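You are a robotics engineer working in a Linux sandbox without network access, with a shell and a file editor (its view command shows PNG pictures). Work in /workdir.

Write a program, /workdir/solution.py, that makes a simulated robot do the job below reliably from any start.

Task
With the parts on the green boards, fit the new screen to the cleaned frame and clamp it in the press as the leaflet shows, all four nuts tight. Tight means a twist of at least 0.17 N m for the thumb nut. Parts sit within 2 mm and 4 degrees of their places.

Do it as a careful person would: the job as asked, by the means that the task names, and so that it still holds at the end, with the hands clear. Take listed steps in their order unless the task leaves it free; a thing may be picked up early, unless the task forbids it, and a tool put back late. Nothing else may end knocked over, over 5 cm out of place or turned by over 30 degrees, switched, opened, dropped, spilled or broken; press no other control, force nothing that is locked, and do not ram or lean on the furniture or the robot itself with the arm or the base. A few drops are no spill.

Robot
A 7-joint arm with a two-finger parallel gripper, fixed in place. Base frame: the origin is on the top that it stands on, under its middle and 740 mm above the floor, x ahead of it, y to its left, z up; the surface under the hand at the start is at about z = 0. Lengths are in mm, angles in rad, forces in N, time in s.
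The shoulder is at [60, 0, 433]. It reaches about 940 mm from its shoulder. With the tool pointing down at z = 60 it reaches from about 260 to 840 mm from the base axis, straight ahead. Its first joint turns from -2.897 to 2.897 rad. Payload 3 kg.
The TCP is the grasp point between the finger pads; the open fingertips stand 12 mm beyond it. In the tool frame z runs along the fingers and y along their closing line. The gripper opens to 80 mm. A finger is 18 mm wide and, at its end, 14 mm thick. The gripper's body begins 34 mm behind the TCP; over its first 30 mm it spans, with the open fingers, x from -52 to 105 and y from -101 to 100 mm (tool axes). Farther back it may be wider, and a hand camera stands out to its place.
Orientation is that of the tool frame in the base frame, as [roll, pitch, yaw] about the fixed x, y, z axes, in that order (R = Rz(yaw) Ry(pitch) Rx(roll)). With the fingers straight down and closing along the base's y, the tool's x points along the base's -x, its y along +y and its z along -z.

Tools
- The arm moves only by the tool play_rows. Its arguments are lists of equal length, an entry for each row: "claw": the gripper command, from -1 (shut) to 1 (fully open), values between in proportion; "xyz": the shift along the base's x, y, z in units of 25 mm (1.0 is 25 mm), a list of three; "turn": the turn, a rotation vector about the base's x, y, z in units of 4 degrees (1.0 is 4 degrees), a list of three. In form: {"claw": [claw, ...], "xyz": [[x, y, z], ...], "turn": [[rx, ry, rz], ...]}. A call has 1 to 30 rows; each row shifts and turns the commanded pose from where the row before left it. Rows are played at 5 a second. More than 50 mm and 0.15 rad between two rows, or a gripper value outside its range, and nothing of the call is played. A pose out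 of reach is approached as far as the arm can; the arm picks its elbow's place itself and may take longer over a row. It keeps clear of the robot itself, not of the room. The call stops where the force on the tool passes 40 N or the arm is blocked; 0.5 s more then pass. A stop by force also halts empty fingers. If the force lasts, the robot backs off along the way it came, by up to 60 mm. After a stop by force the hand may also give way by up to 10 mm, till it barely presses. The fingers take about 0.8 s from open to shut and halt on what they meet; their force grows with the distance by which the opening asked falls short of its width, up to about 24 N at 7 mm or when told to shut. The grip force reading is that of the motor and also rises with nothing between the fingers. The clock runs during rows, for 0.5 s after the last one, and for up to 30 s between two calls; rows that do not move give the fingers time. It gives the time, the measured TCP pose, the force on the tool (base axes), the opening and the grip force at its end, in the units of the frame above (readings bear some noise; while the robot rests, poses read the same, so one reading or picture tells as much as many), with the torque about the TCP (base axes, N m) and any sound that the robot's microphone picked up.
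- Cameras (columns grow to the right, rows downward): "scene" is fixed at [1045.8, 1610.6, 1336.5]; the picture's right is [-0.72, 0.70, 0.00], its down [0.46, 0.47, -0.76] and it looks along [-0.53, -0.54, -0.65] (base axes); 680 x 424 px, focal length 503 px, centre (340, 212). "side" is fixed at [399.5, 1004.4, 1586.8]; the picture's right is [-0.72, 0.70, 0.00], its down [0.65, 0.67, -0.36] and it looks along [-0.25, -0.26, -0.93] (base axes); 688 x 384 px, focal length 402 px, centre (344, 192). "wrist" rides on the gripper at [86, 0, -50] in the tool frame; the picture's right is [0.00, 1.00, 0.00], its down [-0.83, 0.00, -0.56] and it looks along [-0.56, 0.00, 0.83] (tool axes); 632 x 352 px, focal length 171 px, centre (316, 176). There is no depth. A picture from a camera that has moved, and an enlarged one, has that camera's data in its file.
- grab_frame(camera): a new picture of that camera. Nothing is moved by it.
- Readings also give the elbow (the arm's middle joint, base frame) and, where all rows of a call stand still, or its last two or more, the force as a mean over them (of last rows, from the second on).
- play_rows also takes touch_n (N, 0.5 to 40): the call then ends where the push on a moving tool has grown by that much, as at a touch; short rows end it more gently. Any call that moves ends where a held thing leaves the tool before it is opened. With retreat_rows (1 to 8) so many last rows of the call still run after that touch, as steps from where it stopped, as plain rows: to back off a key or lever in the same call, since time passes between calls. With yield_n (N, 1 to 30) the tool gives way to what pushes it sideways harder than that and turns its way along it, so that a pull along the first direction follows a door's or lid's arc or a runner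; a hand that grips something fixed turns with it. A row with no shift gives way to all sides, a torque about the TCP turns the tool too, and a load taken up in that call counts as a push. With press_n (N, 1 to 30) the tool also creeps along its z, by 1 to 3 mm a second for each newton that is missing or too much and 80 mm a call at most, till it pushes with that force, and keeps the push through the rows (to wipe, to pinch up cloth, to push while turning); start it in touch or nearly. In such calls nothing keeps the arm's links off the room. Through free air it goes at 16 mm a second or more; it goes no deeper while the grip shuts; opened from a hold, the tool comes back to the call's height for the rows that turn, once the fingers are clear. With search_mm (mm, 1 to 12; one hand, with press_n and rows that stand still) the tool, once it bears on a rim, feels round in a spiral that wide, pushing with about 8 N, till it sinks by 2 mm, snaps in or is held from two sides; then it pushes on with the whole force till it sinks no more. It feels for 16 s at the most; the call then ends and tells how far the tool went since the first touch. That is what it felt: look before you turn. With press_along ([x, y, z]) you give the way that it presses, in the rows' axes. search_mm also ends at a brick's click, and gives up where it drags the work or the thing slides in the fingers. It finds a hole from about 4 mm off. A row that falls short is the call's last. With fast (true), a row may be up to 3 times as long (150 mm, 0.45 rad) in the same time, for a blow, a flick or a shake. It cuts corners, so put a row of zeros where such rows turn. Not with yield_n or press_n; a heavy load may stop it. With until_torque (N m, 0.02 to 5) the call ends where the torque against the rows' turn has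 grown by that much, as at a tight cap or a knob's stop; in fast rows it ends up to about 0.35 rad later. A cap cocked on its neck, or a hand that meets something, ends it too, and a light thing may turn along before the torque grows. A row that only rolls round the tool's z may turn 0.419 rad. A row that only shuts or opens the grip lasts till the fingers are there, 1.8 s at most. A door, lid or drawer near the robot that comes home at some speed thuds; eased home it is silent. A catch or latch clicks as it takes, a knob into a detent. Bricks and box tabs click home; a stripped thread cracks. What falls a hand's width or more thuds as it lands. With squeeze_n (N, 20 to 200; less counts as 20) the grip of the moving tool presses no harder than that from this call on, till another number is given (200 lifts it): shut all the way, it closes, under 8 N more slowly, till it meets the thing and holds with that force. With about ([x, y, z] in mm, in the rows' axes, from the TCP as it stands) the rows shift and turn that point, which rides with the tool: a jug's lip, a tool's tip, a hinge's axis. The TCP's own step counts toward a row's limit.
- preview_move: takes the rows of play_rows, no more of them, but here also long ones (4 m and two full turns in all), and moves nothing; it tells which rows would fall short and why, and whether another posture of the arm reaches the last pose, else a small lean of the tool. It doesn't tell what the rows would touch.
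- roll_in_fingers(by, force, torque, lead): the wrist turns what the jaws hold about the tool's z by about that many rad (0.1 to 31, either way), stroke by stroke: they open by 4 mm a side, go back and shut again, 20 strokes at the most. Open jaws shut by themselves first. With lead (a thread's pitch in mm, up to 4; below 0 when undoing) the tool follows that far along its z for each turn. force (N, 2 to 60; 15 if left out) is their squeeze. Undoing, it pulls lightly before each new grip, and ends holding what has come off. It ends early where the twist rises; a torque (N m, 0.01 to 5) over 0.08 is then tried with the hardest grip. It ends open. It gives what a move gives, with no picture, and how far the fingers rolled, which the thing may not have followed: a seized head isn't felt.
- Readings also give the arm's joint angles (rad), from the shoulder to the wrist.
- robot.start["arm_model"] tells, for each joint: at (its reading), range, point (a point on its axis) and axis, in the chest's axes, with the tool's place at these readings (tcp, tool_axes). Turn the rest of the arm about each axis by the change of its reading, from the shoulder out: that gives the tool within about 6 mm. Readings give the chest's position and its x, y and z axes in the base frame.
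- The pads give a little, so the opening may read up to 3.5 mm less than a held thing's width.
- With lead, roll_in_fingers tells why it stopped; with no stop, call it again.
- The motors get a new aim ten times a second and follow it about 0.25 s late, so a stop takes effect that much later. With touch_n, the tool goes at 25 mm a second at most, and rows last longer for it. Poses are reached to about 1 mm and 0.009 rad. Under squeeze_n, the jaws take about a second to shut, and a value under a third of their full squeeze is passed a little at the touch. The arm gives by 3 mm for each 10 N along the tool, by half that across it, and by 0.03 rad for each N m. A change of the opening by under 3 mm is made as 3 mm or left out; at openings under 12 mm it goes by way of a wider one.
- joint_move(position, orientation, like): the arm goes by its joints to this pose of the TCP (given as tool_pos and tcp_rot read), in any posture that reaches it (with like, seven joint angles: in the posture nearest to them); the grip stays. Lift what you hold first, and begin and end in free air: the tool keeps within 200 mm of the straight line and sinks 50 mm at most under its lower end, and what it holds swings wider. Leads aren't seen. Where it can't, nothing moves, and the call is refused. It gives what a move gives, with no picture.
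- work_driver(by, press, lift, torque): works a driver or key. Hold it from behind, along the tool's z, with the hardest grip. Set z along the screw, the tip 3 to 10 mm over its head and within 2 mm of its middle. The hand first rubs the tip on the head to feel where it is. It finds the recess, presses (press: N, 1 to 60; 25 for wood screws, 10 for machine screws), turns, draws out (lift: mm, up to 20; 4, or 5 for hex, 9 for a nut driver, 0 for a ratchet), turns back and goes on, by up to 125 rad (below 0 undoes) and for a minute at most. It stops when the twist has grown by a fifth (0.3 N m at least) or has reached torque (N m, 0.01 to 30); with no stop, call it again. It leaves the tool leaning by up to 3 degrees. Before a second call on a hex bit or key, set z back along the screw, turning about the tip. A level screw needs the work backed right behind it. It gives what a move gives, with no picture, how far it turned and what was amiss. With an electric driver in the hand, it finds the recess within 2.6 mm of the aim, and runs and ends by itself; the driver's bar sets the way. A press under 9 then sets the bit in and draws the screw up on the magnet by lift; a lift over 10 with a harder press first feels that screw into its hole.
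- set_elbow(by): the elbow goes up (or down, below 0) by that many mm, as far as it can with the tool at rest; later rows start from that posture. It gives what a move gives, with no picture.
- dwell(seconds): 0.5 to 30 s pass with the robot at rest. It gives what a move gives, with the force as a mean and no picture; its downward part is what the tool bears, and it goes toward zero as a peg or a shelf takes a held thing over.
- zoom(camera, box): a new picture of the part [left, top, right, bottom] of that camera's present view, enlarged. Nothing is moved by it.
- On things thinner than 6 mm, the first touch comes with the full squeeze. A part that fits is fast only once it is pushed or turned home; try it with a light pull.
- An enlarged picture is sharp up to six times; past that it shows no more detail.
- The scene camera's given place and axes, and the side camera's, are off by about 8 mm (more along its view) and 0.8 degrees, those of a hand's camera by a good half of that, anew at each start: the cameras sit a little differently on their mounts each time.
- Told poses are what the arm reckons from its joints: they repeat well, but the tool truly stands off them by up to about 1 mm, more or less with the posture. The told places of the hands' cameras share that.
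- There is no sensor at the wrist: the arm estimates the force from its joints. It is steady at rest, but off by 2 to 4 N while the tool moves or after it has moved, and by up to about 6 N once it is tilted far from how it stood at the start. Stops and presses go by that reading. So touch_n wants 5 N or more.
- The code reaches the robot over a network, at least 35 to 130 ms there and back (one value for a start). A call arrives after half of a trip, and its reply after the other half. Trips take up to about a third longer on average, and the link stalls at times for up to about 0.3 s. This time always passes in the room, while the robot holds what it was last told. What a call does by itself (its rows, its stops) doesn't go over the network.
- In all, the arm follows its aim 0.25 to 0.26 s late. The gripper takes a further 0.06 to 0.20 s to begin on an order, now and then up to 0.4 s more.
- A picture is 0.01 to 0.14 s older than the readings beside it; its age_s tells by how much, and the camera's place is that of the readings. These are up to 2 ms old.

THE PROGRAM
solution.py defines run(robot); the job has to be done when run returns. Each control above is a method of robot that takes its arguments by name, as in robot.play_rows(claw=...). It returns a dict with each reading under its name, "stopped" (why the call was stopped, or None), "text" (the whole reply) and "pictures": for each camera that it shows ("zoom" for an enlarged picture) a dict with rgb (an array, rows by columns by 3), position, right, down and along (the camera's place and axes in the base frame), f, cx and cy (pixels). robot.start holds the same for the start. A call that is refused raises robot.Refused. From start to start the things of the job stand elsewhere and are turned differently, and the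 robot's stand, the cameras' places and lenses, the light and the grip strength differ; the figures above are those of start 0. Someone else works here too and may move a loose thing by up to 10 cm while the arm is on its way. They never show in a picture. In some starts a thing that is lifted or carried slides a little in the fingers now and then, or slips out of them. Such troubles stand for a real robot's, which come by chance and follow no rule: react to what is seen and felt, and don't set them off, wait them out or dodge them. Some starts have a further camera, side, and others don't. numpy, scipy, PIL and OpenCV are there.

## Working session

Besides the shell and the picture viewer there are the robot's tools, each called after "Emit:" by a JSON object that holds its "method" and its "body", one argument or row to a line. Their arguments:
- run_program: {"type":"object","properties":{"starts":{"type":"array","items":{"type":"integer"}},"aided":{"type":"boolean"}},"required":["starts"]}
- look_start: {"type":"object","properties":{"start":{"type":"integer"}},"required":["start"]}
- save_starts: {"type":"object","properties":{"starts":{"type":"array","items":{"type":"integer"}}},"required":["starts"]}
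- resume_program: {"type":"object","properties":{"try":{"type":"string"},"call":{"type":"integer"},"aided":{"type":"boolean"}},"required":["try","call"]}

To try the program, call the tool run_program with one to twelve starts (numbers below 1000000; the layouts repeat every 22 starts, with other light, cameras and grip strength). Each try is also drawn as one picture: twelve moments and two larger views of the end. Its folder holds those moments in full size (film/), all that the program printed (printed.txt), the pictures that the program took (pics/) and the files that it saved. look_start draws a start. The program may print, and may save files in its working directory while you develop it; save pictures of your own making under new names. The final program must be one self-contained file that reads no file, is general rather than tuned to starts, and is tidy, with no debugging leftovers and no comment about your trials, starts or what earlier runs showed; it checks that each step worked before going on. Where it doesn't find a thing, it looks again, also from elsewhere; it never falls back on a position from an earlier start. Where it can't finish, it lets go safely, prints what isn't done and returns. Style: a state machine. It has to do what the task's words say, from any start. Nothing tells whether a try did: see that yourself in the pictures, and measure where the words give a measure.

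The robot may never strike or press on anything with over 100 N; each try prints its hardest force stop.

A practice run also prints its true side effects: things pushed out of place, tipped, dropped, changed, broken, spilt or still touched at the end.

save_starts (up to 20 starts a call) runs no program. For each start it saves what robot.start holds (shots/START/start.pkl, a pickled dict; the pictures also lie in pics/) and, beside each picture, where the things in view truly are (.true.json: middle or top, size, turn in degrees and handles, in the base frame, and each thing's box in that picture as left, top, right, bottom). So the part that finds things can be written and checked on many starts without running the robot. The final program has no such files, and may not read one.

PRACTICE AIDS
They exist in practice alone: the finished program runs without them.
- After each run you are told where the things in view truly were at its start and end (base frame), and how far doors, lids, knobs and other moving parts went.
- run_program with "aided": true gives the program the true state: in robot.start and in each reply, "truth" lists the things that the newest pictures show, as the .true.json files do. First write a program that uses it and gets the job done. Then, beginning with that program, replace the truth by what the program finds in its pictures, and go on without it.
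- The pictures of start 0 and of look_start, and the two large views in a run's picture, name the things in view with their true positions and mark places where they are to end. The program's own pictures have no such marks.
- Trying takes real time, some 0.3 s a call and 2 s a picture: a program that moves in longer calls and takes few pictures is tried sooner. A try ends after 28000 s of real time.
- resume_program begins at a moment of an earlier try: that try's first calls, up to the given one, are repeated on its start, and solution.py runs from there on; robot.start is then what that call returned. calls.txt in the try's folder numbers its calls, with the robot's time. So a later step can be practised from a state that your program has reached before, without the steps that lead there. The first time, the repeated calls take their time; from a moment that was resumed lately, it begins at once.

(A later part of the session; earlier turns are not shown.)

```bash
cd /workdir && cat src/j_* src/k_*
```

```text
class Scout:
    """Looks at the bench, keeps its map, and takes the hand from place to place."""

    HEADROOM = 60.0

    def __init__(self, arm, camera):
        self.arm, self.camera = arm, camera
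        self.press = None
        self.tall = robot_skin(arm.chain.shoulder)
        self.low = np.zeros((0, 3))
        self.fitted = []
        self.surveys = []

    def press_points(self):
        """The press with all that has been fitted to it."""
        return np.vstack([place(self.press, PRESS_POINTS)] + [place(where, part.points) for part, where in self.fitted])

    def over(self, tool, height):
        """Two poses over a pose: the same, raised as far toward a height as the arm can, and one to
        swing from. That one keeps off the base, and doesn't lean where the wrist would flip."""
        chain = self.arm.chain
        values = chain.polar(tool)
        raised = [shift(z=rise) @ tool for rise in np.linspace(max(height - tool[2, 3], 0), 0, 6)]
        first = raised[0] if values[1] > 330 else next((p for p in raised if chain.solve(p) is not None), tool)
        values[1:3] = np.maximum(values[1:3], (300, height))
        values[4:] *= values[1] > 640
        return [first, chain.unpolar(values)]

    def way(self, start, goal, boxes, margin=10.0):
        """The stations of the lowest clear way between two poses; None if there is none."""
        ends = [start, goal, self.over(start, 0)[1], self.over(goal, 0)[1]]
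        headroom = self.HEADROOM + 10 * any(part is PLATE for part, _ in self.fitted)
        base = max(p[2, 3] - lowest(p, boxes) for p in ends) + headroom
        room = min(clearance(p, boxes, self.tall, margin) for p in (start, goal)) - 3
        for height in np.arange(max(base, min(start[2, 3], goal[2, 3])), 480, 30):
            stations = self.over(start, height) + self.over(goal, height)[::-1]
            if all(clearance(p, boxes, self.tall, margin) >= room for p in self.arm.arcs(start, stations, 15)):
                return stations + [goal]
        return None

    def can_visit(self, goals, boxes):
        """Whether there is a clear way through the goals that the arm can follow."""
        ways = [self.way(before, goal, boxes) for before, goal in zip([self.arm.tool] + goals, goals)]
        return None not in ways and self.arm.can_follow(sum(ways, []))

    def hand(self, load=()):
        return HAND_BOXES + finger_boxes(self.arm.opening) + list(load)

    def travel(self, goal, load=(), opening=None):
        """Goes up, across and down to a pose. The fingers may be set to an opening on top."""
        arm = self.arm
        stations = self.way(arm.tool, goal, self.hand(load))
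        if stations is None:
            raise OutOfReach("there is no clear way")
        if stations[0][2, 3] > arm.tool[2, 3] + 3:
            arm.move(stations[0])
        poses = [arm.tool] + arm.arcs(arm.tool, stations[1:-1])
        arm.move(*[p for last, p in zip(poses, poses[1:]) if abs(difference(p, last)).max() > 0.02] or stations[-2:-1])
        arm.raise_elbow()
        if opening is not None:
            arm.set_opening(opening)
        if not load:
            if stations[-2][2, 3] > goal[2, 3] + 1:
                arm.move(goal, stride=30)
        elif arm.feel(goal, 5, 8):
            raise Trouble("something is in the way")

    def eye_at(self, point, yaw, pitch):
        """The tool's pose that has the camera at a point."""
        turned = tool_down(yaw, pitch)
        return shift(*(point - place(turned, self.camera.mount[:3, 3]))) @ turned

    def find_press(self):
        arm, camera = self.arm, self.camera
        arm.rise(max(400 - arm.tool[2, 3], 0))
        first = arm.chain.polar(arm.tool)[0]
        for bearing in sorted((first, 0, 60, -60, 120, -120), key=lambda b: abs(b - first)):
            arm.take_posture(arm.chain.unpolar(np.r_[bearing, 450, 430, 0, 0, 0, 0]) @ turn(Y, 12))
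            view = camera.zoom((60, 0, 572, 212))
            below = pose((*view.eye[:2], 12)) @ turn(Z, bearing) @ shift(x=120)
            for _, guess in search(PRESS, [view], below, leans([Z], range(0, 360, 5)), (330, 550, 0), 5.0, 3):
                close = camera.shoot_around(guess[:3, 3], 125)
                turns = leans([Z], np.r_[-8:9:2, 172:189:2])
                _, guess = search(PRESS, [close], guess, turns, (16, 16, 6), 2.0)[0]
                where, score = fit(PRESS, guess, [close], (4, 3, 2, 1.5, 1), (30, 30, 5, 0.003, 0.003, 1))
                if score > 0.4:
                    self.press = upright(where)
                    return
        raise Trouble("the press isn't to be seen")

    def overhead(self, eye, pitch):
        """A clear and reachable pose near the one that has the camera at a point; None if there is none."""
        tool = self.eye_at(eye, heading(-self.press[:3, 1]), pitch)
        away = (tool[:3, 3] - self.arm.chain.shoulder) * (1, 1, 0)
        tool = shift(*(unit(away) * np.clip(np.linalg.norm(away), 300, 760) - away)) @ tool
        for _ in range(12):
            if self.arm.chain.solve(tool) is None:
                tool = shift(*(unit(away) * (20 if np.linalg.norm(away) < 450 else -20))) @ tool
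            elif clearance(tool, self.hand(), self.tall, 20) < 20:
                tool = shift(z=30) @ tool
            else:
                return tool
        return None

    def pictures_from(self, eyes, pitch, bounds):
        views = []
        for tool in (self.overhead(eye, pitch) for eye in eyes):
            if tool is None or any(np.linalg.norm((tool - view.tool)[:3, 3]) < 40 for view in views):
                continue
            poses = self.arm.arc(self.arm.tool, tool)
            if views and all(clearance(p, self.hand(), self.tall, 15) >= 15 for p in poses):
                self.arm.move(*poses)
            else:
                self.travel(tool)
            views.append(self.camera.zoom(bounds))
        return views

    def fly_over(self, middle, columns, rows, height):
        spots = [(x, y, height) for i, y in enumerate(rows) for x in columns[::(-1) ** i]]
        eyes = place(pose(np.multiply(middle, (1, 1, 0)), self.press[:3, :3]), spots)
        return self.pictures_from(eyes, 25, self.camera.MIDDLE)

    def survey_bench(self, aside=0):
        """Flies over the whole bench and maps it. The first time, it also notes what stands tall."""
        views = self.fly_over(self.press[:3, 3] + aside, (-340, -160, 20, 200), (280, 140, 0, -140), 420)
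        if not self.surveys:
            eyes = place(self.press, ((-60, 60, 420), (-130, 60, 460), (-130, 130, 410), (-200, 60, 420)))
            fronts = self.pictures_from(eyes, -18, self.camera.WIDE)
            self.press = self.camera.calibrate(PRESS, self.press, views + fronts, (6, 4, 3, 2, 1.5))
            things = tall_things(agreed(relief(fronts, np.arange(-10, 310, 4.0), 2), 6))
            self.tall = np.vstack([self.tall, things, back_wall(self.press, things)])
        self.surveys.append(Survey(views, self.press[:3, 3], 620, bool(self.surveys)))
        self.low = thinned(agreed(self.surveys[-1].clouds, 3), 2)
        keep('survey', views, low=self.low, tall=self.tall, press=self.press, args=(self.press[:3, 3], 620, len(self.surveys) > 1)); say('survey', len(views))  #D

    def survey_around(self, middle, reach=170):
        """Looks over a part of the bench from lower down, and maps it anew."""
        views = self.fly_over(middle + 35 * self.press[:3, 1], (-90, 0, 90), (90, 0, -90), 250)
        if len(views) > 2:
            self.surveys.append(Survey(views, middle, reach, True))
            fresh = near(thinned(agreed(self.surveys[-1].clouds, 2.5), 2), middle, reach)
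            self.low = np.vstack([self.low[np.hypot(*(self.low - middle)[:, :2].T) > reach], fresh])
            keep('around', views, args=(middle, reach, True)); say('around', middle, len(views))  #D

    def viewpoints(self, target, height, yaws=()):
        """Three clear and reachable poses from which the camera sees a point from different sides."""
        arm, boxes = self.arm, self.hand()
        now = heading(-arm.tool[:3, 0])
        patterns = ((0, ((-0.55, 0.4), (-0.55, -0.4), (0.03, 0))), (15, ((-0.45, 0.4), (-0.45, -0.4), (0.25, 0))),
                    (-20, ((-1.1, 0.35), (-1.1, -0.35), (-0.5, 0))))
        options = []
        for yaw, (pitch, offsets), aside, scale in itertools.product(
                yaws if len(yaws) else now + np.arange(0, 360, 30), patterns, (0, 0.45, -0.45), (1, 1.25, 1.6, 2.2)):
            eyes = [target + place(turn(Z, yaw), (x, y + aside, 1)) * height * scale for x, y in offsets]
            tools = [self.eye_at(eye, yaw, pitch) for eye in eyes]
            cost = abs(wrap(yaw - now)) / 120 + abs(pitch) / 5 + 3 * abs(aside) + 6 * (scale - 1)
            options.append((cost + max(map(arm.chain.twist_cost, tools)), eyes, tools))
        for _, eyes, tools in sorted(options, key=lambda option: option[0]):
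            if (all(clearance(shift(z=rise) @ tool, boxes, self.tall, 15) >= 15 for tool in tools for rise in (0, 50, 100))
                    and all(cKDTree(np.linspace(eye, target + 15 * Z, 40)).query(self.tall)[0].min() > 10 for eye in eyes)
                    and all(arm.chain.solve(tool) is not None for tool in tools)):
                tools.sort(key=lambda tool: np.linalg.norm((tool - arm.tool)[:3, 3]))
                if self.can_visit(tools, boxes):
                    return tools
        raise OutOfReach("there is no place to look from")

    def inspect(self, target, large, yaws=()):
        """Three close pictures of a place, for a large part or a small one."""
        views = []
        for tool in self.viewpoints(target, 190 if large else 160, yaws):
            self.travel(tool)
            views.append(self.camera.shoot_around(target, 95 if large else 45))
        return views

    def measure_press(self):
        middle, camera = self.press[:3, 3], self.camera
        views = self.inspect(middle, True, [heading(-self.press[:3, 1]) + a for a in (0, 20, -20)])
        self.arm.set_opening(30)
        camera.look_at_fingers()
        self.arm.set_opening(80)
        views += self.inspect(middle, True, [heading(self.press[:3, 0]) + a for a in (0, 20, -20)])
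        self.press = camera.calibrate(PRESS, self.press, views, (3, 2, 1.5, 1, 0.8, 0.6, 0.6))

    def forget(self, part, where):
        self.low = self.low[distance_to(self.low, [part.box(where)]) > 9]

    def free_spots(self, radius, wish, taken):
        """Places on the bench, the nearest to a wish first, with nothing within a radius of them.
        taken: points that are known to belong to things."""
        extents = [np.percentile(place(inverse(self.press), points), (2, 98), axis=0)
                   for points in (self.surveys[0].bare_top(), self.low[abs(self.low[:, 2]) < 4])]
        low, high = np.min(extents, (0, 1)), np.max(extents, (0, 1))
        inset = radius + 15
        spots = place(self.press, grid(*(np.arange(a + inset, b - inset, 12) for a, b in zip(low[:2], high[:2]))))
        spots = spots.reshape(-1, 3) * (1, 1, 0)
        things = np.vstack([self.low[self.low[:, 2] > 2.5], self.press_points(), self.tall, taken])
        room = cKDTree(things[:, :2]).query(spots[:, :2])[0] - radius
        plain = cKDTree(self.low[:, :2]).query(spots[:, :2])[0] - radius
        away = np.hypot(*(spots - self.arm.chain.shoulder)[:, :2].T)
        cost = np.linalg.norm(spots - wish, axis=1) + 4 * np.clip(25 - room, 0, None) + 4 * np.clip(-plain, 0, None)
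        cost += 2 * np.maximum(abs(away - 540) - 80, 0)
        fine = (room > 0) & (away > 330) & (away < 740)
        return spots[fine][np.argsort(cost[fine])]


# ----------------------------------------------------------------------------------------------
# Grips: how a part may be held so that it can be both taken up and set down.
# ----------------------------------------------------------------------------------------------

PLAY = 1.8


class Grip:
    """A way to hold a part: hold is the tool's pose in the part's frame, and gap is how far from
    the part the open fingers are."""

    def __init__(self, part, hold, width, gap, cost):
        self.part, self.hold, self.width, self.gap, self.cost = part, hold, width, gap, cost

    def load(self):
        """The part's box in the tool's frame."""
        return [self.part.box(inverse(self.hold))]

    def fingers(self, gap=None):
        """The room that the fingers take as they shut on the part from a gap away, or let it go."""
        shut, opened = finger_boxes(self.width + 1), finger_boxes(self.width + 2 * (gap or self.gap))
        return [(pose((a + b)[:3, 3] / 2), half + abs(a - b)[:3, 3] / 2) for (a, half), (b, _) in zip(shut, opened)]


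def pad_places(part, breadth, pitch):
    """Places of the TCP beside a face of a part, for a hand pitched against it, with their costs."""
    bottom, top = part.body[2:]
    half = breadth / 2 if part.folds and part is not PLATE else 3.0
    face = grid(np.linspace(-half, half, 41), np.linspace(bottom, top, 21))[..., [0, 2, 1]].reshape(-1, 3)
    face = place(turn(Y, -180 - pitch), face)
    wanted = min(2 * half, 18) * min(part.bite, top - bottom) / (2 * half * (top - bottom))
    offsets = (0, 10, -10, 20, -20, 32, -32) if half > 40 else (0, 2, -2, 4, -4, 6.5, -6.5)
    for offset in face[:, 0].mean() + np.array(offsets):
        beside = face[abs(face[:, 0] - offset) <= 9]
        for bite in part.bite * np.array([0.6, 0.8, 1, 1.25, 1.6]):
            depth = beside[:, 2].min(initial=1e3) + bite - TIP
            covered = beside[(beside[:, 2] < depth + TIP) & (beside[:, 2] > depth - 6.5)]
            share = len(covered) / len(face) / wanted
            if share > 0.25:
                aside = abs(covered[:, 0].mean() - face[:, 0].mean()) / (15 if half > 40 else 3)
                cost = 2.5 * abs(np.log(share)) + 0.5 * abs(np.log(bite / part.bite)) + aside
                yield (offset, 0, depth), cost + abs(covered[:, 0].mean() - offset) / 6


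def grips(part, where):
    """All ways to hold a part from above."""
    found = []
    yaws = (0, 180) if part.large else (0, 90, 180, 270)
    if not part.folds or part is PLATE:
        yaws = heading(where[2, :2]) + np.arange(0, 360, 15)
    places = {}
    for yaw in yaws:
        faced = where @ turn(Z, yaw)
        roll, plumb = abs(90 - angle(faced[:3, 1], Z)), np.degrees(np.arctan2(faced[2, 0], faced[2, 2]))
        breadth, width = part.body[:2] if round(yaw) % 180 == 0 else part.body[1::-1]
        pitches = (0, 8, -8, 16, -16, 26, -26) if abs(plumb) < 12 else np.arange(-180, 180, 7.5)
        for pitch in pitches:
            lean = wrap(pitch - plumb)
            if roll < 28 and -42 < lean < 56:
                if (breadth, pitch) not in places:
                    places[breadth, pitch] = list(pad_places(part, breadth, pitch))
                for position, cost in places[breadth, pitch]:
                    hold = tool_down(yaw, pitch) @ shift(*position)
                    cost += (abs(lean) + 2 * roll) / 25
                    found += [Grip(part, hold, width, 4, cost), Grip(part, hold, width, 2, cost + 1)]
    return found


def rough_grips(part, where):
    """Ways to seize a small level part askew, so that it turns as the fingers shut."""
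    found = []
    if part.folds and not part.large and tilt(where) < 12:
        for yaw in (yaw for yaw in range(0, 360, 15) if 0 < abs(wrap(yaw, 90)) < (20 if part is STOP else 50)):
            width = np.ptp(place(turn(Z, -yaw), part.points)[:, 1])
            for (position, cost), pitch in ((p, pitch) for pitch in (0, 16, -16) for p in pad_places(part, min(part.body[:2]), pitch)):
                cost += 4 + abs(wrap(yaw, 90)) / 20 + abs(pitch) / 25
                found.append(Grip(part, tool_down(yaw, pitch) @ shift(*position), width, 2, cost))
    return found


def crowding(tool, boxes, points, margin):
    """How much points get in the way of boxes of the tool's frame."""
    local = place(inverse(tool), points[points[:, 2] > lowest(tool, boxes) - margin])
    return np.clip(1 - distance_to(local, boxes) / margin, 0, 2).sum()


class Berth:
    """Where a part is to be set down: the poses that will do with their costs, the level on which
    the fingers would land, the points that they must keep clear of, how far the part may drop, and
    how far the hand may lean."""

    def __init__(self, poses, floor, points, drop, lean):
        self.poses, self.floor, self.drop, self.lean = poses, floor, drop, lean
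        self.points = near(points, poses[0][1][:3, 3], 75)


def bench_berth(grip, where, spot):
    """A berth on the bench, in which a part that lies anyhow is as nearly upright as may be."""
    part, axis = grip.part, grip.hold[:3, 1]
    side = np.sign(np.cross(Z, where[:3, 2]) @ where[:3, :3] @ axis + 1e-9)
    poses = []
    for rest, beyond, yaw in itertools.product(part.rests, (0, 9, 18), range(0, 360, 45)):
        topples = part is STOP and rest == 0 and tilt(where) > 20
        if rest + beyond <= tilt(where) + 4 * (not beyond) and not topples:
            turned = turn(Z, yaw) @ turn(axis, side * (rest + beyond))
            lying = shift(*spot[:2], spot[2] - place(turned, part.points)[:, 2].min()) @ turned
            poses.append((rest / 10 + beyond / 8, lying))
    return Berth(poses or [(0, pose(spot - Z * part.low[2]))], spot[2] + 0.3, np.zeros((0, 3)), 0.5, 60)


class Planner:
    """Chooses grips."""

    def __init__(self, scout):
        self.scout, self.chain = scout, scout.arm.chain

    def strain(self, tool, points):
        """How awkward a pose is for the hand's body and for the arm; inf if it can't be taken."""
        if lowest(tool, HAND_BOXES) < 7 or clearance(shift(z=30) @ tool, HAND_BOXES, self.scout.tall, 8) < 8:
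            return np.inf
        crowded = crowding(tool, HAND_BOXES, points, 6)
        if crowded > 12:
            return np.inf
        postures = [self.chain.solve(shift(z=rise) @ tool) for rise in (0, 50)]
        if any(joints is None for joints in postures):
            return np.inf
        wrist = max(abs(joints[4]) for joints in postures)
        return crowded / 4 + 2 * max(wrist - 1, 0) + self.chain.twist_cost(tool) / 2

    def shortfall(self, grip, tool, berth):
        """How far above its berth a part is when the fingers can go no lower."""
        fingers = grip.fingers(PLAY)
        least = max(berth.floor + 0.3 - lowest(tool, fingers), 0)
        for rise in np.arange(least, berth.drop + 0.01, 0.5):
            if clearance(shift(z=rise) @ tool, fingers, berth.points, 0.3) >= 0.3:
                return rise
        return np.inf

    def choose(self, options, where, points, berths, barred=()):
        """The best of some grips on a part amid points, and the pose in which to set it down; None if
        there is none. berths gives the berth for a grip. Tool poses like the barred ones are avoided."""
        if not options:
            return None
        part = options[0].part
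        bottom = place(where, part.points)[:, 2].min()
        floor = max(bottom, 0) + 0.6 if bottom < 8 else bottom - 2
        points = near(points, where[:3, 3], 160)
        points = points[(distance_to(points, [part.box(where)]) > 2.5) & (points[:, 2] > min(bottom, 5) + 2)]
        solid_points = near(self.scout.press_points(), where[:3, 3], 160)
        close, solid_close = (near(cloud, where[:3, 3], 75) for cloud in (points, solid_points))
        best, choice, known = np.inf, None, {}
        for grip in sorted(options, key=lambda grip: grip.cost):
            if grip.cost >= best:
                break
            tool, fingers = where @ grip.hold, grip.fingers()
            if lowest(tool, fingers) < floor or clearance(tool, fingers, solid_close, 0.3) < 0.3:
                continue
            cost = grip.cost + min(crowding(tool, fingers, close, 1.5) / 4, 8)
            cost += 3 * sum(abs(tool[:3, 1] @ other[:3, 1]) > 0.9 for other in barred)
            cost += 3 * sum(abs(difference(tool, other)[3:]).max() < 0.1 for other in barred)
            cost += self.strain(tool, np.vstack([points, solid_points])) if cost < best else 0
            berth = berths(grip) if cost < best else None
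            for extra, goal in berth.poses if berth else ():
                key = np.round(goal @ grip.hold, 2).tobytes() + bytes([int(grip.width)])
                if key not in known and cost + extra < best:
                    known[key] = self.awkwardness(grip, goal @ grip.hold, berth)
                if cost + extra + known.get(key, np.inf) < best:
                    best, choice = cost + extra + known[key], (grip, goal)
        if choice: say('plan', part.name, 'cost %.1f' % best, 'w', choice[0].width, 'gap', choice[0].gap, choice[0].hold[:3, 3], 'lean %.0f %.0f' % tuple(angle((w @ choice[0].hold)[:3, 2], -Z) for w in (where, choice[1])))  #D
        return choice

    def awkwardness(self, grip, tool, berth):
        lean = angle(tool[:3, 2], -Z)
        rise = self.shortfall(grip, tool, berth) if lean < berth.lean else np.inf
        if rise == np.inf:
            return rise
        points = np.vstack([near(self.scout.low, tool[:3, 3], 160), berth.points])
        return lean / 15 + 2 * rise / max(berth.drop, 1) + self.strain(shift(z=rise) @ tool, points)
```

```bash
cd /workdir && cat src/l_* src/m_* src/z_*
```

```text
# ----------------------------------------------------------------------------------------------
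# Finding loose parts, and checking fitted ones.
# ----------------------------------------------------------------------------------------------

def take_note(notes, part):
    """Takes the oldest note on a kind of part from a list; None if there is none."""
    index = next((i for i, (other, _) in enumerate(notes) if other is part), None)
    return None if index is None else notes.pop(index)[1]


class Finder:
    """Follows leads to loose parts, and looks anew when the leads run out."""

    CREDIBLE, CERTAIN = 0.33, 0.48

    def __init__(self, scout):
        self.scout = scout
        self.left, self.lost, self.missed, self.searched = [], [], [], []
        self.strayed = set()

    def leads(self, part):
        """The hunches that haven't been followed up since they were had, the best first."""
        fitted = [where[:3, 3] for other, where in self.scout.fitted if other is part]
        surveys = self.scout.surveys[:1 if part.home and part not in self.strayed else None]
        result = []
        for age, survey in enumerate(surveys):
            stale = fitted + [point for other, point, since in self.searched if other is part and since > age]
            result += [(score + survey.bias(where), where) for score, where in survey.hunches(part)
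                       if all(np.hypot(*(where[:3, 3] - point)[:2]) > 4 + 0.5 * part.radius for point in stale)]
        return sorted(result, key=lambda lead: -lead[0])

    def left_points(self):
        """Points of the parts that have been set down on the bench."""
        return np.vstack([np.zeros((0, 3))] + [place(where, part.points) for part, where in self.left])

    def lose(self, part, point):
        """Notes that a part is astray somewhere near a point."""
        self.lost.append((part, point * (1, 1, 0)))
        self.strayed.add(part)

    def examine(self, part, point):
        """Looks closely for a part near a point. Gives its pose and the points around it, or None."""
        self.searched.append((part, point, len(self.scout.surveys)))
        yaws = ()
        for needed in (self.CERTAIN, self.CREDIBLE):
            views = self.scout.inspect(point, part.large, yaws)
            where, belief = recognise(part, views, point)
            say('examine', part.name, point, '->', where[:3, 3], 'tilt %.0f belief %.2f' % (tilt(where), belief), truth_of(part, where))  #D
            keep('look ' + part.name, views, where=where, point=point)  #D
            if belief < 0.7 * self.CREDIBLE or self.foreign(part, where, views):
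                return None
            if belief >= needed:
                self.searched.append((part, where[:3, 3], len(self.scout.surveys)))
                return where, thinned(agreed(relief(views, np.arange(-4, 50, 1.0), 2), 1.5), 1.5)
            point, yaws = where[:3, 3], heading(-self.scout.arm.tool[:3, 0]) + np.arange(60, 301, 30)
        return None

    def foreign(self, part, where, views):
        """Whether what was seen is fitted already, or is a look-alike: a sleeve, or a part on a blue board."""
        if any(other is part and np.linalg.norm((where - seat)[:3, 3]) < 6 for other, seat in self.scout.fitted):
            return True
        if part.home is None:
            return False
        if part is SELFIE and recognise(SLEEVE, views, where[:3, 3] - 5 * Z)[1] > credence(part, where, views):
            return True
        around = place(where, part.home.skin[:, POINT])[None]
        return np.mean([likeness(view.sample(view.project(around)), BLUE).mean() for view in views]) > 0.5

    def find(self, part):
        """The pose of a loose part of a kind and the points around it."""
        scout = self.scout
        for misses in range(18):
            score, where = np.inf, take_note(self.left, part)
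            if where is None:
                if misses in (2, 5, 13) and any(other is part for other, _ in self.missed):
                    self.lose(part, take_note(self.missed, part))
                astray = take_note(self.lost, part)
                if astray is not None:
                    scout.survey_around(astray)
                if misses in (8, 15) or not self.leads(part):
                    scout.survey_bench(45 * place(turn(Z, 100 * len(scout.surveys)), X))
                score, where = next(iter(self.leads(part)), (0.0, None))
                say('leads', part.name, [round(float(s), 2) for s, _ in self.leads(part)[:7]])  #D
            if where is None:
                break
            try:
                sighting = self.examine(part, where[:3, 3])
            except OutOfReach:
                sighting = None
            if sighting is not None:
                return sighting
            if score == np.inf:
                self.lose(part, where[:3, 3])
            else:
                self.missed.append((part, where[:3, 3]))
        raise Trouble(f"no {part.name} is to be found")

    def measure(self, part, seat):
        """The pose of a part that should be in its seat, and whether it is."""
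        views = self.scout.inspect(seat[:3, 3], part.large)
        model, boxes = SEATED.get(part, part.model), []
        where, _ = fit(model, seat, views, (2, 1.5, 1, 0.8, 0.6), (3, 3, 3, 0.1, 0.1, 0.1), boxes)
        belief = credence(part, where, views, boxes)
        error = difference(inverse(seat) @ where, np.eye(4))
        say('check', part.name, error * S6, 'belief %.2f' % belief, truth_of(part, seat))  #D
        keep('check ' + part.name, views, where=where, seat=seat)  #D
        turned = np.degrees(np.linalg.norm(error[3:6 if part.folds else 5]))
        return where, belief > 0.2 and np.hypot(*error[:2]) < 2 and abs(error[2]) < 1.6 and turned < (3 if part.large else 8)


# ----------------------------------------------------------------------------------------------
# Handling parts.
# ----------------------------------------------------------------------------------------------

class Hands:
    """Takes parts up, sets them down, and screws nuts on."""

    SEEN_TIP = 9.2

    def __init__(self, scout, planner):
        self.scout, self.planner, self.arm, self.camera = scout, planner, scout.arm, scout.camera

    def still_there(self, part, where):
        """Whether a picture from the hand's present place shows a part where it was seen."""
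        view = self.camera.shoot(place(where, 1.3 * part.points))
        boxes = [(self.arm.tool @ middle, half) for middle, half in finger_boxes(self.arm.opening, self.SEEN_TIP)]
        seen, _ = fit(part.model, where, [view], (2, 1.5, 1, 0.8, 0.6), (3, 3, 0.05, 0.002, 0.002, 0.05), boxes)
        belief = credence(part, seen, [view], boxes)
        say('  pre', difference(seen, where)[[0, 1, 5]] * (1, 1, 57.3), 'belief %.2f' % belief, truth_of(part, where))  #D
        keep('pre ' + part.name, [view], where=seen)  #D
        return belief > 0.2 and np.linalg.norm((seen - where)[:3, 3]) < 2.2

    def take(self, grip, where):
        """Goes down over a part that lies between the open fingers' ways, and shuts on it."""
        arm, tool = self.arm, where @ grip.hold
        depth = TIP - place(inverse(grip.hold), grip.part.points)[:, 2].min()
        tips = [(x, 0, TIP) for x in (-9, 9)]
        above = tool @ shift(z=-min(depth, 2 * grip.part.bite) - 2.5)
        arm.move(above)
        arm.settle(above, tips, grip.gap / 5, 4, 1)
        if not arm.feel(tool, 1.5):
            arm.settle(tool, tips, 0.7, 4, 0.3)
        short = place(inverse(arm.tool), tool[:3, 3])[2]
        say('  at', place(inverse(tool), arm.tool[:3, 3]), arm.force)  #D
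        if short > 0.45 * grip.part.bite:
            raise Trouble(f"the fingers didn't get down beside the {grip.part.name}")
        arm.set_opening(0)
        say('  shut', arm.opening, arm.force)  #D
        if not max(min(*grip.part.body[:2], grip.width) - 4.5, 4) < arm.opening < grip.width + 1.5:
            raise Trouble(f"the fingers didn't shut on the {grip.part.name}")
        offset = place(inverse(tool), arm.tool[:3, 3]) * (1, 0, 1)
        grip.hold, arm.holding = grip.hold @ shift(*offset), True

    def regard(self, grip):
        """Measures how the part sits in the fingers."""
        part, where = grip.part, inverse(grip.hold)
        view = self.camera.shoot(place(self.arm.tool @ where, 1.5 * part.points))
        sight = unit(where[:3, 3] - self.camera.mount[:3, 3])
        frame = turn(Y, np.degrees(np.arctan2(sight[0], sight[2])))
        boxes = [(inverse(frame) @ middle, half) for middle, half in finger_boxes(self.arm.opening, self.SEEN_TIP)]
        local, start = view.within(self.arm.tool @ frame), inverse(frame) @ where
        reaches = (2, 1.5, 1, 0.8, 0.6, 0.4)
        seen, _ = fit(part.model, start, [local], reaches, (1, 0.5, 0.15, 0.01, 0.03, 0.01), boxes)
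        belief = credence(part, seen, [local], boxes)
        loose, _ = fit(part.model, seen, [local], reaches, (3, 0.5, 3, 0.01, 0.2, 0.01), boxes)  #D
        say('  hand', difference(frame @ seen, where) * S6, 'belief %.2f' % belief, 'loose', (difference(frame @ loose, where) * S6)[[0, 2, 4]], truth_of(part, self.arm.tool @ where))  #D
        keep('hand ' + part.name, [view], where=self.arm.tool @ frame @ seen, hold=grip.hold, opening=self.arm.opening, mount=self.camera.mount)  #D
        if belief < 0.15:
            raise Trouble(f"the {part.name} has shifted in the fingers")
        grip.hold = inverse(frame @ seen)

    def height(self, grip, goal):
        """How far the held part is above a pose."""
        return (self.arm.tool @ inverse(grip.hold) - goal)[2, 3]

    def aim(self, grip, goal, height):
        """Brings the held part exactly over a pose."""
        part = grip.part
        ends = place(inverse(grip.hold), [part.low, np.r_[part.high[:2], part.low[2]]])
        self.arm.settle(shift(z=height) @ goal @ grip.hold, ends, 0.3)

    def set_down(self, grip, goal):
        """Carries the part to a place on the bench and lowers it until it lands."""
        self.scout.travel(shift(z=8) @ goal @ grip.hold, grip.load())
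        self.arm.feel(shift(z=-2) @ goal @ grip.hold, 1.0, 6.0)
        say('  down %.1f' % self.height(grip, goal), self.arm.force)  #D

    def insert(self, grip, seat, berth):
        """Carries the part to its seat and lowers it as far as the fingers can go."""
        arm, part = self.arm, grip.part
        self.scout.travel(shift(z=part.entry + 7) @ seat @ grip.hold, grip.load())
        for _ in range(3):
            self.regard(grip)
            least = 0 if part is not NUT else part.entry - 2
            least = max(least, min(self.planner.shortfall(grip, seat @ grip.hold, berth), part.drop))
            self.aim(grip, seat, max(part.entry, least) + 1.5)
            say('  above', difference(inverse(seat) @ arm.tool @ inverse(grip.hold), np.eye(4)) * S6, 'least %.1f' % least)  #D
            touched = arm.feel(shift(z=least - 1) @ seat @ grip.hold, 1.5 if part.entry > 12 else 0.7, 6.0)
            say('  down', touched, difference(inverse(seat) @ arm.tool @ inverse(grip.hold), np.eye(4)) * S6, arm.force)  #D
            if self.height(grip, seat) > least + 1.3:
                arm.press(10, 10, search_mm=2.5)
                say('  search', difference(inverse(seat) @ arm.tool @ inverse(grip.hold), np.eye(4)) * S6, arm.force)  #D
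            if self.height(grip, seat) < least + 1.5:
                if part is STOP:
                    arm.press(15)
                return
            arm.rise(part.entry + 7 - self.height(grip, seat), 15)
        raise Trouble(f"the {part.name} doesn't go into its place")

    def let_go(self):
        arm = self.arm
        arm.set_opening(arm.opening + 2 * PLAY + 1.5)
        arm.move(arm.tool @ shift(z=-15), stride=8)

    def screw_down(self, seat):
        """Turns the nut between the fingers until it is tight."""
        arm = self.arm
        arm.holding = False
        for _ in range(5):
            arm.read(arm.robot.roll_in_fingers(by=31, force=15, torque=0.25, lead=1.0))
            say('  roll', place(inverse(seat), arm.tool[:3, 3]), arm.opening, arm.reply['text'].split('\n')[-4:])  #D
            if 'twist' in arm.reply['text']:
                break
        arm.claw = arm.opening / 40 - 1
        arm.move(arm.tool @ shift(z=-15), stride=8)


# ----------------------------------------------------------------------------------------------
# The job, as a state machine. Each state is a method that gives the next one, or None at the end.
# ----------------------------------------------------------------------------------------------

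class Job:
    TRIES = 8

    def __init__(self, robot):
        self.arm = Arm(robot)
        self.camera = Camera(self.arm)
        self.scout = Scout(self.arm, self.camera)
        self.finder, self.planner = Finder(self.scout), Planner(self.scout)
        self.hands = Hands(self.scout, self.planner)
        self.in_the_way = None
        self.part = self.seat = self.where = self.points = self.grip = self.goal = None
        self.direct, self.barred, self.tries = False, [], 0

    def run(self, state):
        while state is not None:
            try:
                state = state()
            except (Trouble, self.arm.robot.Refused) as trouble:
                print(f"Trouble: {trouble}")
                say('  in state', state.__name__)  #D
                state = self.after(trouble)

    def after(self, trouble):
        """The state that deals with a trouble."""
        self.tries += 3 if isinstance(trouble, Blocked) else 1
        if self.tries > self.TRIES:
            return self.give_up
        if isinstance(trouble, Dropped):
            return self.after_drop
        return self.put_aside if self.arm.holding else self.back_off

    def map_bench(self):
        scout = self.scout
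        self.camera.look_at_fingers()
        scout.find_press()
        scout.survey_bench()
        scout.measure_press()
        say('press', scout.press[:3, 3], heading(scout.press[:3, 0]))  #D
        self.in_the_way = [PLATE]
        return self.next_step

    def next_step(self):
        fitted = self.scout.fitted
        self.barred, self.tries = [], 0
        snapshot(self)  #D
        if self.in_the_way:
            self.part, self.seat = self.in_the_way[0], None
        elif len(fitted) < len(STEPS):
            self.part, anchor, position = STEPS[len(fitted)]
            base = self.scout.press if anchor is PRESS else next(where for part, where in fitted if part is anchor)
            self.seat = base @ shift(*position)
        else:
            return self.finish
        say('STEP', len(fitted), self.part.name, 'park' if self.seat is None else '')  #D
        return self.locate

    def locate(self):
        self.where, points = self.finder.find(self.part)
        self.scout.forget(self.part, self.where)
        self.points = np.vstack([points, self.scout.low, self.finder.left_points()])
        self.finder.left.append((self.part, self.where))
        return self.plan_aside if self.seat is None or tilt(self.where) > 20 else self.plan_direct

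    def seat_berth(self):
        floor = self.seat[2, 3] + self.part.floor
        return Berth([(0, self.seat @ like) for like in self.part.like_turns()], floor, self.scout.press_points(), self.part.drop, 18)

    def choose(self, options, berths):
        """Picks a grip and a goal that the arm can go to. Tells whether there is one."""
        barred = list(self.barred)
        for _ in range(3):
            choice = self.planner.choose(options, self.where, self.points, berths, barred)
            if choice is None:
                return False
            self.grip, self.goal = choice
            tools = [self.where @ self.grip.hold, shift(z=5) @ self.goal @ self.grip.hold]
            if self.scout.can_visit(tools, HAND_BOXES + self.grip.fingers() + self.grip.load()):
                return True
            say('  cannot visit')  #D
            barred.append(tools[0])
        return False

    def plan_direct(self):
        berth = self.seat_berth()
        self.direct = self.choose(grips(self.part, self.where), lambda grip: berth)
        return self.pick if self.direct else self.plan_aside

    def free_spots(self, wish):
        """A few free places on the bench for the part in hand, well apart."""
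        spots = []
        for spot in self.scout.free_spots(max(self.part.radius + 3, 40), wish, self.finder.left_points()):
            if len(spots) < 4 and all(np.linalg.norm(spot - other) > 70 for other in spots):
                spots.append(spot)
        return spots

    def plan_aside(self):
        self.direct = False
        options = grips(self.part, self.where) + rough_grips(self.part, self.where)
        for spot in self.free_spots(self.where[:3, 3]):
            if self.choose(options, lambda grip: bench_berth(grip, self.where, spot)):
                say('  spot', place(inverse(self.scout.press), spot), 'tilt %.0f' % tilt(self.goal))  #D
                return self.pick
        raise Trouble(f"there is no way to take hold of the {self.part.name}")

    def pick(self):
        part, grip, tool = self.part, self.grip, self.where @ self.grip.hold
        self.scout.travel(tool @ shift(z=-25), opening=grip.width + 2 * grip.gap)
        if not self.hands.still_there(part, self.where):
            raise Trouble(f"the {part.name} isn't where it was")
        self.barred.append(tool)
        self.hands.take(grip, self.where)
        self.barred.pop()
        self.finder.left.pop()
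        self.arm.rise(25, 10)
        return self.insert if self.direct else self.set_aside

    def set_aside(self):
        self.hands.set_down(self.grip, self.goal)
        self.hands.let_go()
        self.finder.left.append((self.part, self.goal))
        if self.seat is not None:
            self.tries += 1
            return self.locate if self.tries <= self.TRIES else self.give_up
        self.in_the_way.pop(0)
        if self.part.large:
            self.scout.survey_around(self.where[:3, 3])
        return self.next_step

    def put_aside(self):
        """Finds a place on the bench for a part that couldn't be fitted."""
        self.arm.rise(20, 10)
        self.direct = False
        for spot in self.free_spots(self.arm.tool[:3, 3]):
            berth = bench_berth(self.grip, self.where, spot)
            cost, self.goal = min(((cost + self.planner.awkwardness(self.grip, goal @ self.grip.hold, berth), goal)
                                   for cost, goal in berth.poses), key=lambda option: option[0])
            if cost < np.inf:
                return self.set_aside
        return self.give_up

    def insert(self):
        self.hands.insert(self.grip, self.goal, self.seat_berth())
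        if self.part is NUT:
            self.hands.screw_down(self.goal)
        else:
            self.hands.let_go()
        return self.check

    def check(self):
        where, seated = self.finder.measure(self.part, self.goal)
        if not seated:
            self.finder.left.append((self.part, where))
            raise Trouble(f"the {self.part.name} isn't seated")
        self.scout.fitted.append((self.part, upright(where) if self.part is FRAME else self.goal))
        return self.next_step

    def after_drop(self):
        """Looks for a part that has slipped out, first in its seat if it was over that."""
        below = self.arm.tool @ inverse(self.grip.hold)
        self.arm.rise(20, 10)
        self.arm.set_opening(40)
        if self.direct and np.hypot(*(below - self.goal)[:2, 3]) < 25:
            return self.check
        self.finder.lose(self.part, below[:3, 3])
        return self.locate

    def back_off(self):
        """Frees the fingers and goes up, to try again."""
        arm = self.arm
        if arm.claw == -1:
            arm.set_opening(arm.opening + 8)
        if arm.tool[2, 3] < 90:
            arm.move(arm.tool @ shift(z=-20), stride=10)
        return self.map_bench if self.in_the_way is None else self.locate

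    def finish(self):
        self.arm.rise(60)
        print("The screen is fitted and clamped.")

    def give_up(self):
        self.arm.set_opening(self.arm.opening + 8)
        self.arm.rise(max(130 - self.arm.tool[2, 3], 0))
        print("Not done:", ", ".join(part.name for part, _, _ in STEPS[len(self.scout.fitted):]))


def run(robot):
    job = Job(robot)
    job.run(job.map_bench)
```

```bash
cd /workdir && cat devtail.py off.py crop.py S calls.py build.sh ed.py; ls runs; ls runs/026*
```

```text
# ---- development only
import pickle, time, traceback, sys, io
np.set_printoptions(precision=1, suppress=True, linewidth=200, floatmode='fixed')
LOG = []; TRUTH = {}; CALLS = []; SNAPS = []; NOW = []; SAID = []; SPY = None
S6 = np.array([1, 1, 1, 57.3, 57.3, 57.3])
NAMES={'end stop':STOP,'cleaned phone frame':FRAME,'fingerprint reader':READER,'earpiece':EARPIECE,'selfie camera':SELFIE,'replacement screen':SCREEN,'pressure pad':PAD,'stop sleeve':SLEEVE,'press plate':PLATE,'thumb nut':NUT}
PN={p.name:p for p in KINDS}
def pack(v): return dict(rgb=v.raw, f=v.f, centre=v.centre, camera=v.camera, tool=v.tool, white=v.white)
def unpack(d): return View(dict(rgb=d['rgb'],f=d['f'],cx=d['centre'][0]+.5,cy=d['centre'][1]+.5),d['camera'],d['tool'],d['white'])
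_vi = View.__init__
def _init(self, picture, camera, tool=None, white=(1., 1., 1.)):
    _vi(self, picture, camera, tool, white); self.raw = picture['rgb']; self.white = white
View.__init__ = _init
def keep(tag, views=(), **k): LOG.append(dict(tag=tag, views=[pack(v) for v in views], call=SPY.n, truth=list(NOW), **k))
def say(*a):
    b = io.StringIO(); _print(*a, file=b); SAID.append(f'{SPY.n:4d} L{len(LOG):<3d} ' + b.getvalue())
_print = print
def print(*a): say('>>', *a); _print(SPY.n, *a)
def truth_of(part, where):
    T = [t for t in NOW if NAMES.get(t['name']) is part]
    if not T: return ''
    t = min(T, key=lambda t: np.linalg.norm(t['centre'] - where[:3, 3]))
    return 'T%s t%d y%d' % (str(t['centre'] - where[:3, 3]).replace(' ', ','), t['tilt'], wrap(t['yaw'] - heading(where[:3, 0]), 360 / (part.folds or 360)))
class Spy:
    def __init__(s, robot, n=0): s.r = robot; s.start = robot.start; s.Refused = robot.Refused; s.n = n; s.note(robot.start); s.fix()
    def fix(s):
        if 'wrist' not in s.start.get('pictures', {}): s.start = {**s.start, 'pictures': s.grab_frame(camera='wrist')['pictures']}
    def note(s, r):
        T = r.get('truth', [])
        T = T if isinstance(T, list) else T['things']
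        if T: NOW[:] = T
        for t in T: TRUTH[(t['name'], tuple(t['centre']))] = t
    def __getattr__(s, name):
        def call(**k):
            r = getattr(s.r, name)(**k); s.n += 1; s.note(r)
            CALLS.append((s.n, name, {a: b for a, b in k.items() if a not in ('xyz', 'turn', 'claw')}, len(k.get('claw', ())), r.get('text')))
            if r.get('stopped') and 'touch_n' not in k and 'until_torque' not in k: say('  STOP', name, r['stopped'][:150])
            for l in (r.get('text') or '').split('\n'):
                if 'sound' in l.lower() or 'heard' in l.lower(): say('  SOUND', l[:150])
            return r
        return call
def snapshot(job):
    sc, f = job.scout, job.finder
    nm = lambda rows: [(r[0].name,) + tuple(r[1:]) for r in rows]
    SNAPS.append(dict(call=SPY.n, claw=job.arm.claw, press=sc.press, mount=job.camera.mount, white=job.camera.white, tall=sc.tall, low=sc.low, fitted=nm(sc.fitted),
        left=nm(f.left), lost=nm(f.lost), searched=nm(f.searched), missed=nm(f.missed), strayed=[p.name for p in f.strayed], way=[p.name for p in job.in_the_way], ranked=[{p.name: r for p, r in s.ranked.items()} for s in sc.surveys],
        surveys=[i for i, e in enumerate(LOG) if e['tag'] in ('survey', 'around')]))
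def restore(job, run, call):
    L = pickle.load(open(f'/workdir/runs/{run}/log.pkl', 'rb')); st = [s for s in L['snaps'] if s['call'] <= call][-1]; sc, f = job.scout, job.finder
    un = lambda rows: [(PN[r[0]],) + tuple(r[1:]) for r in rows]
    job.arm.claw = st['claw']; sc.press, sc.tall, sc.low, sc.fitted = st['press'], st['tall'], st['low'], un(st['fitted']); job.camera.mount, job.camera.white = st['mount'], st['white']
    f.left, f.lost, f.searched = un(st['left']), un(st['lost']), un(st['searched']); f.missed = un(st.get('missed', [])); f.strayed = {PN[n] for n in st.get('strayed', [])}; job.in_the_way = [PN[n] for n in st['way']]
    for i, r in zip(st['surveys'], st['ranked']):
        e = L['log'][i]; LOG.append(e); s = Survey([unpack(d) for d in e['views']], *e['args']); s.ranked = {PN[n]: v for n, v in r.items()}; sc.surveys.append(s)
def save():
    with open('log.pkl', 'wb') as f: pickle.dump(dict(log=LOG, calls=CALLS, truth=list(TRUTH.values()), snaps=SNAPS, start={**SPY.start, 'pictures': {'wrist': SPY.start['pictures']['wrist']}}), f)
    with open('said.txt', 'w') as f: f.write(''.join(SAID))
RESUME = None
def first(job): return job.next_step
def run(robot):
    global SPY
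    t0 = time.process_time(); SPY = Spy(robot, RESUME[1] if RESUME else 0)
    try:
        job = Job(SPY)
        if RESUME: restore(job, *RESUME)
        job.run(first(job) if RESUME else job.map_bench)
    except Exception:
        say(traceback.format_exc()); _print(traceback.format_exc()[-600:])
    _print('calls', SPY.n, 'cpu %.0f' % (time.process_time() - t0), 't', job.arm.reply['t']); save()
import glob,pickle,time,os,sys,re
for _f in sorted(glob.glob('/workdir/src/[a-z]_*.py')): exec(compile(open(_f).read(),_f,'exec'))
exec(compile(open('/workdir/devtail.py').read(),'devtail.py','exec'))
_d=open('/workdir/dev.py').read(); exec(_d[_d.index('def toolpose'):_d.index('def unpack')])
from mont import mont
print=_print; say=_print
def snapshot(j): pass
def keep(*a,**k): pass
def views(e): return [unpack(d) for d in e['views']]
def u8(v): return np.clip(v.rgb,0,255).astype('u1')
def load(run): return pickle.load(open(f'/workdir/runs/{run}/log.pkl','rb'))
class Fake:
    class Refused(Exception): pass
    def __init__(s,start): s.start=start; s.n=0
    def preview_move(s,**k): return {'text':''}
def offline(run,call=None):
    global SPY
    L=load(run); st=L.get('start') or pickle.load(open(f"/workdir/shots/{run.split('start')[1]}/start.pkl",'rb'))
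    SPY=Fake(st); job=Job(SPY)
    if call: restore(job,run,call)
    return job,L['log']
def cloud(V): return thinned(agreed(relief(V, np.arange(-4, 50, 1.0), 2), 1.5), 1.5)
exec(open('off.py').read())
# crop.py run:idx[:view] ... ; R=radius mm ; M=1 draws the model
ims=[]; R=float(os.environ.get('R',16))
for a in sys.argv[1:]:
    a=a.split(':'); e=load(a[0])['log'][int(a[1])]; part=PN.get(e['tag'].split(' ',1)[-1])
    w=load(a[0])['log'][int(a[3])]['where'] if len(a)>3 else e['where']
    for v in (views(e) if len(a)<3 or a[2]=='' else [views(e)[int(a[2])]]):
        c=v.project(w[:3,3]); r=R*v.scale(w[:3,3]); k=130/r
        M=np.array([[k,0,130-k*c[0]],[0,k,130-k*c[1]]]); im=cv2.warpAffine(u8(v),M,(260,260),flags=cv2.INTER_CUBIC)
        if os.environ.get('M') and part:
            for u in v.project(part.model.at(w).seen_from(v.eye)[0][:,POINT]): cv2.circle(im,tuple(int(x) for x in (M@np.r_[u,1])*16),12,(255,0,255),-1,cv2.LINE_AA,4)
        cv2.putText(im,f"{a[1]} {e['tag']}",(3,14),0,.45,(255,0,255),1); ims.append(im)
mont(ims,'v/a.png',int(os.environ.get('C',5)),1,label=False)
#!/bin/bash
awk -v a=${2:-0} -v b=${3:-99999} '$1>=a && $1<=b' /workdir/runs/$1/said.txt | grep -E "${4:-.}" | cut -c1-${W:-160}
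import pickle,sys
C=pickle.load(open(f'/workdir/runs/{sys.argv[1]}/log.pkl','rb'))['calls']
a=int(sys.argv[2]); b=int(sys.argv[3]) if len(sys.argv)>3 else None
for c in (C[a:b] if a<0 else [c for c in C if a<=c[0]<=(b or a)]): print(c[0],c[1],c[2] if c[1]!='zoom' else '',c[3],' | '.join(l.replace('joint angles','q').replace('tool_pos','p').replace('tcp_rot','r').replace('ft_force','F') for l in c[4].split('\n') if not l.startswith(('chest','elbow','joints allow','ft_torque','stops so')))[:420] if c[1]!='zoom' else '')
#!/bin/bash
# build.sh [final | file...]
cd /workdir
if [ "$1" = final ]; then cat src/[a-z]_*.py | grep -v '#D$' > solution.py; else cat src/[a-z]_*.py devtail.py "$@" > solution.py; fi
python3 -m py_compile solution.py && wc -l solution.py
def sub(p,a,b):
    import glob
    p=glob.glob('/workdir/src/'+p+'*')[0] if '.' not in p else p; s=open(p).read(); assert s.count(a)==1,(p,a,s.count(a)); open(p,'w').write(s.replace(a,b))
002_start0
003_start0
004_start0
005_start0
005_start1
005_start10
005_start11
005_start2
005_start3
005_start4
005_start5
005_start6
005_start7
005_start8
005_start9
006_start7
007_start7
008_start7
009_start12
009_start13
009_start14
009_start15
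009_start16
009_start17
009_start18
009_start19
010_start0
011_start0
012_start0
012_start4
013_start15
014_start11
014_start13
014_start18
014_start19
014_start4
014_start6
014_start7
014_start9
015_start5
016_start5
017_start5
018_start5
019_start5
020_start5
021_start5
022_start5
023_start12
023_start17
023_start2
023_start5
024_start2
024_start5
025_start12
025_start17
025_start2
025_start5
026_start17
026_start2
026_start5
runs/026_start17:
calls.txt
film
film.png
log.pkl
pics
printed.txt
said.txt
solution.py

runs/026_start2:
calls.txt
film
film.png
log.pkl
pics
printed.txt
said.txt
solution.py

runs/026_start5:
calls.txt
film
film.png
log.pkl
pics
printed.txt
said.txt
solution.py
```

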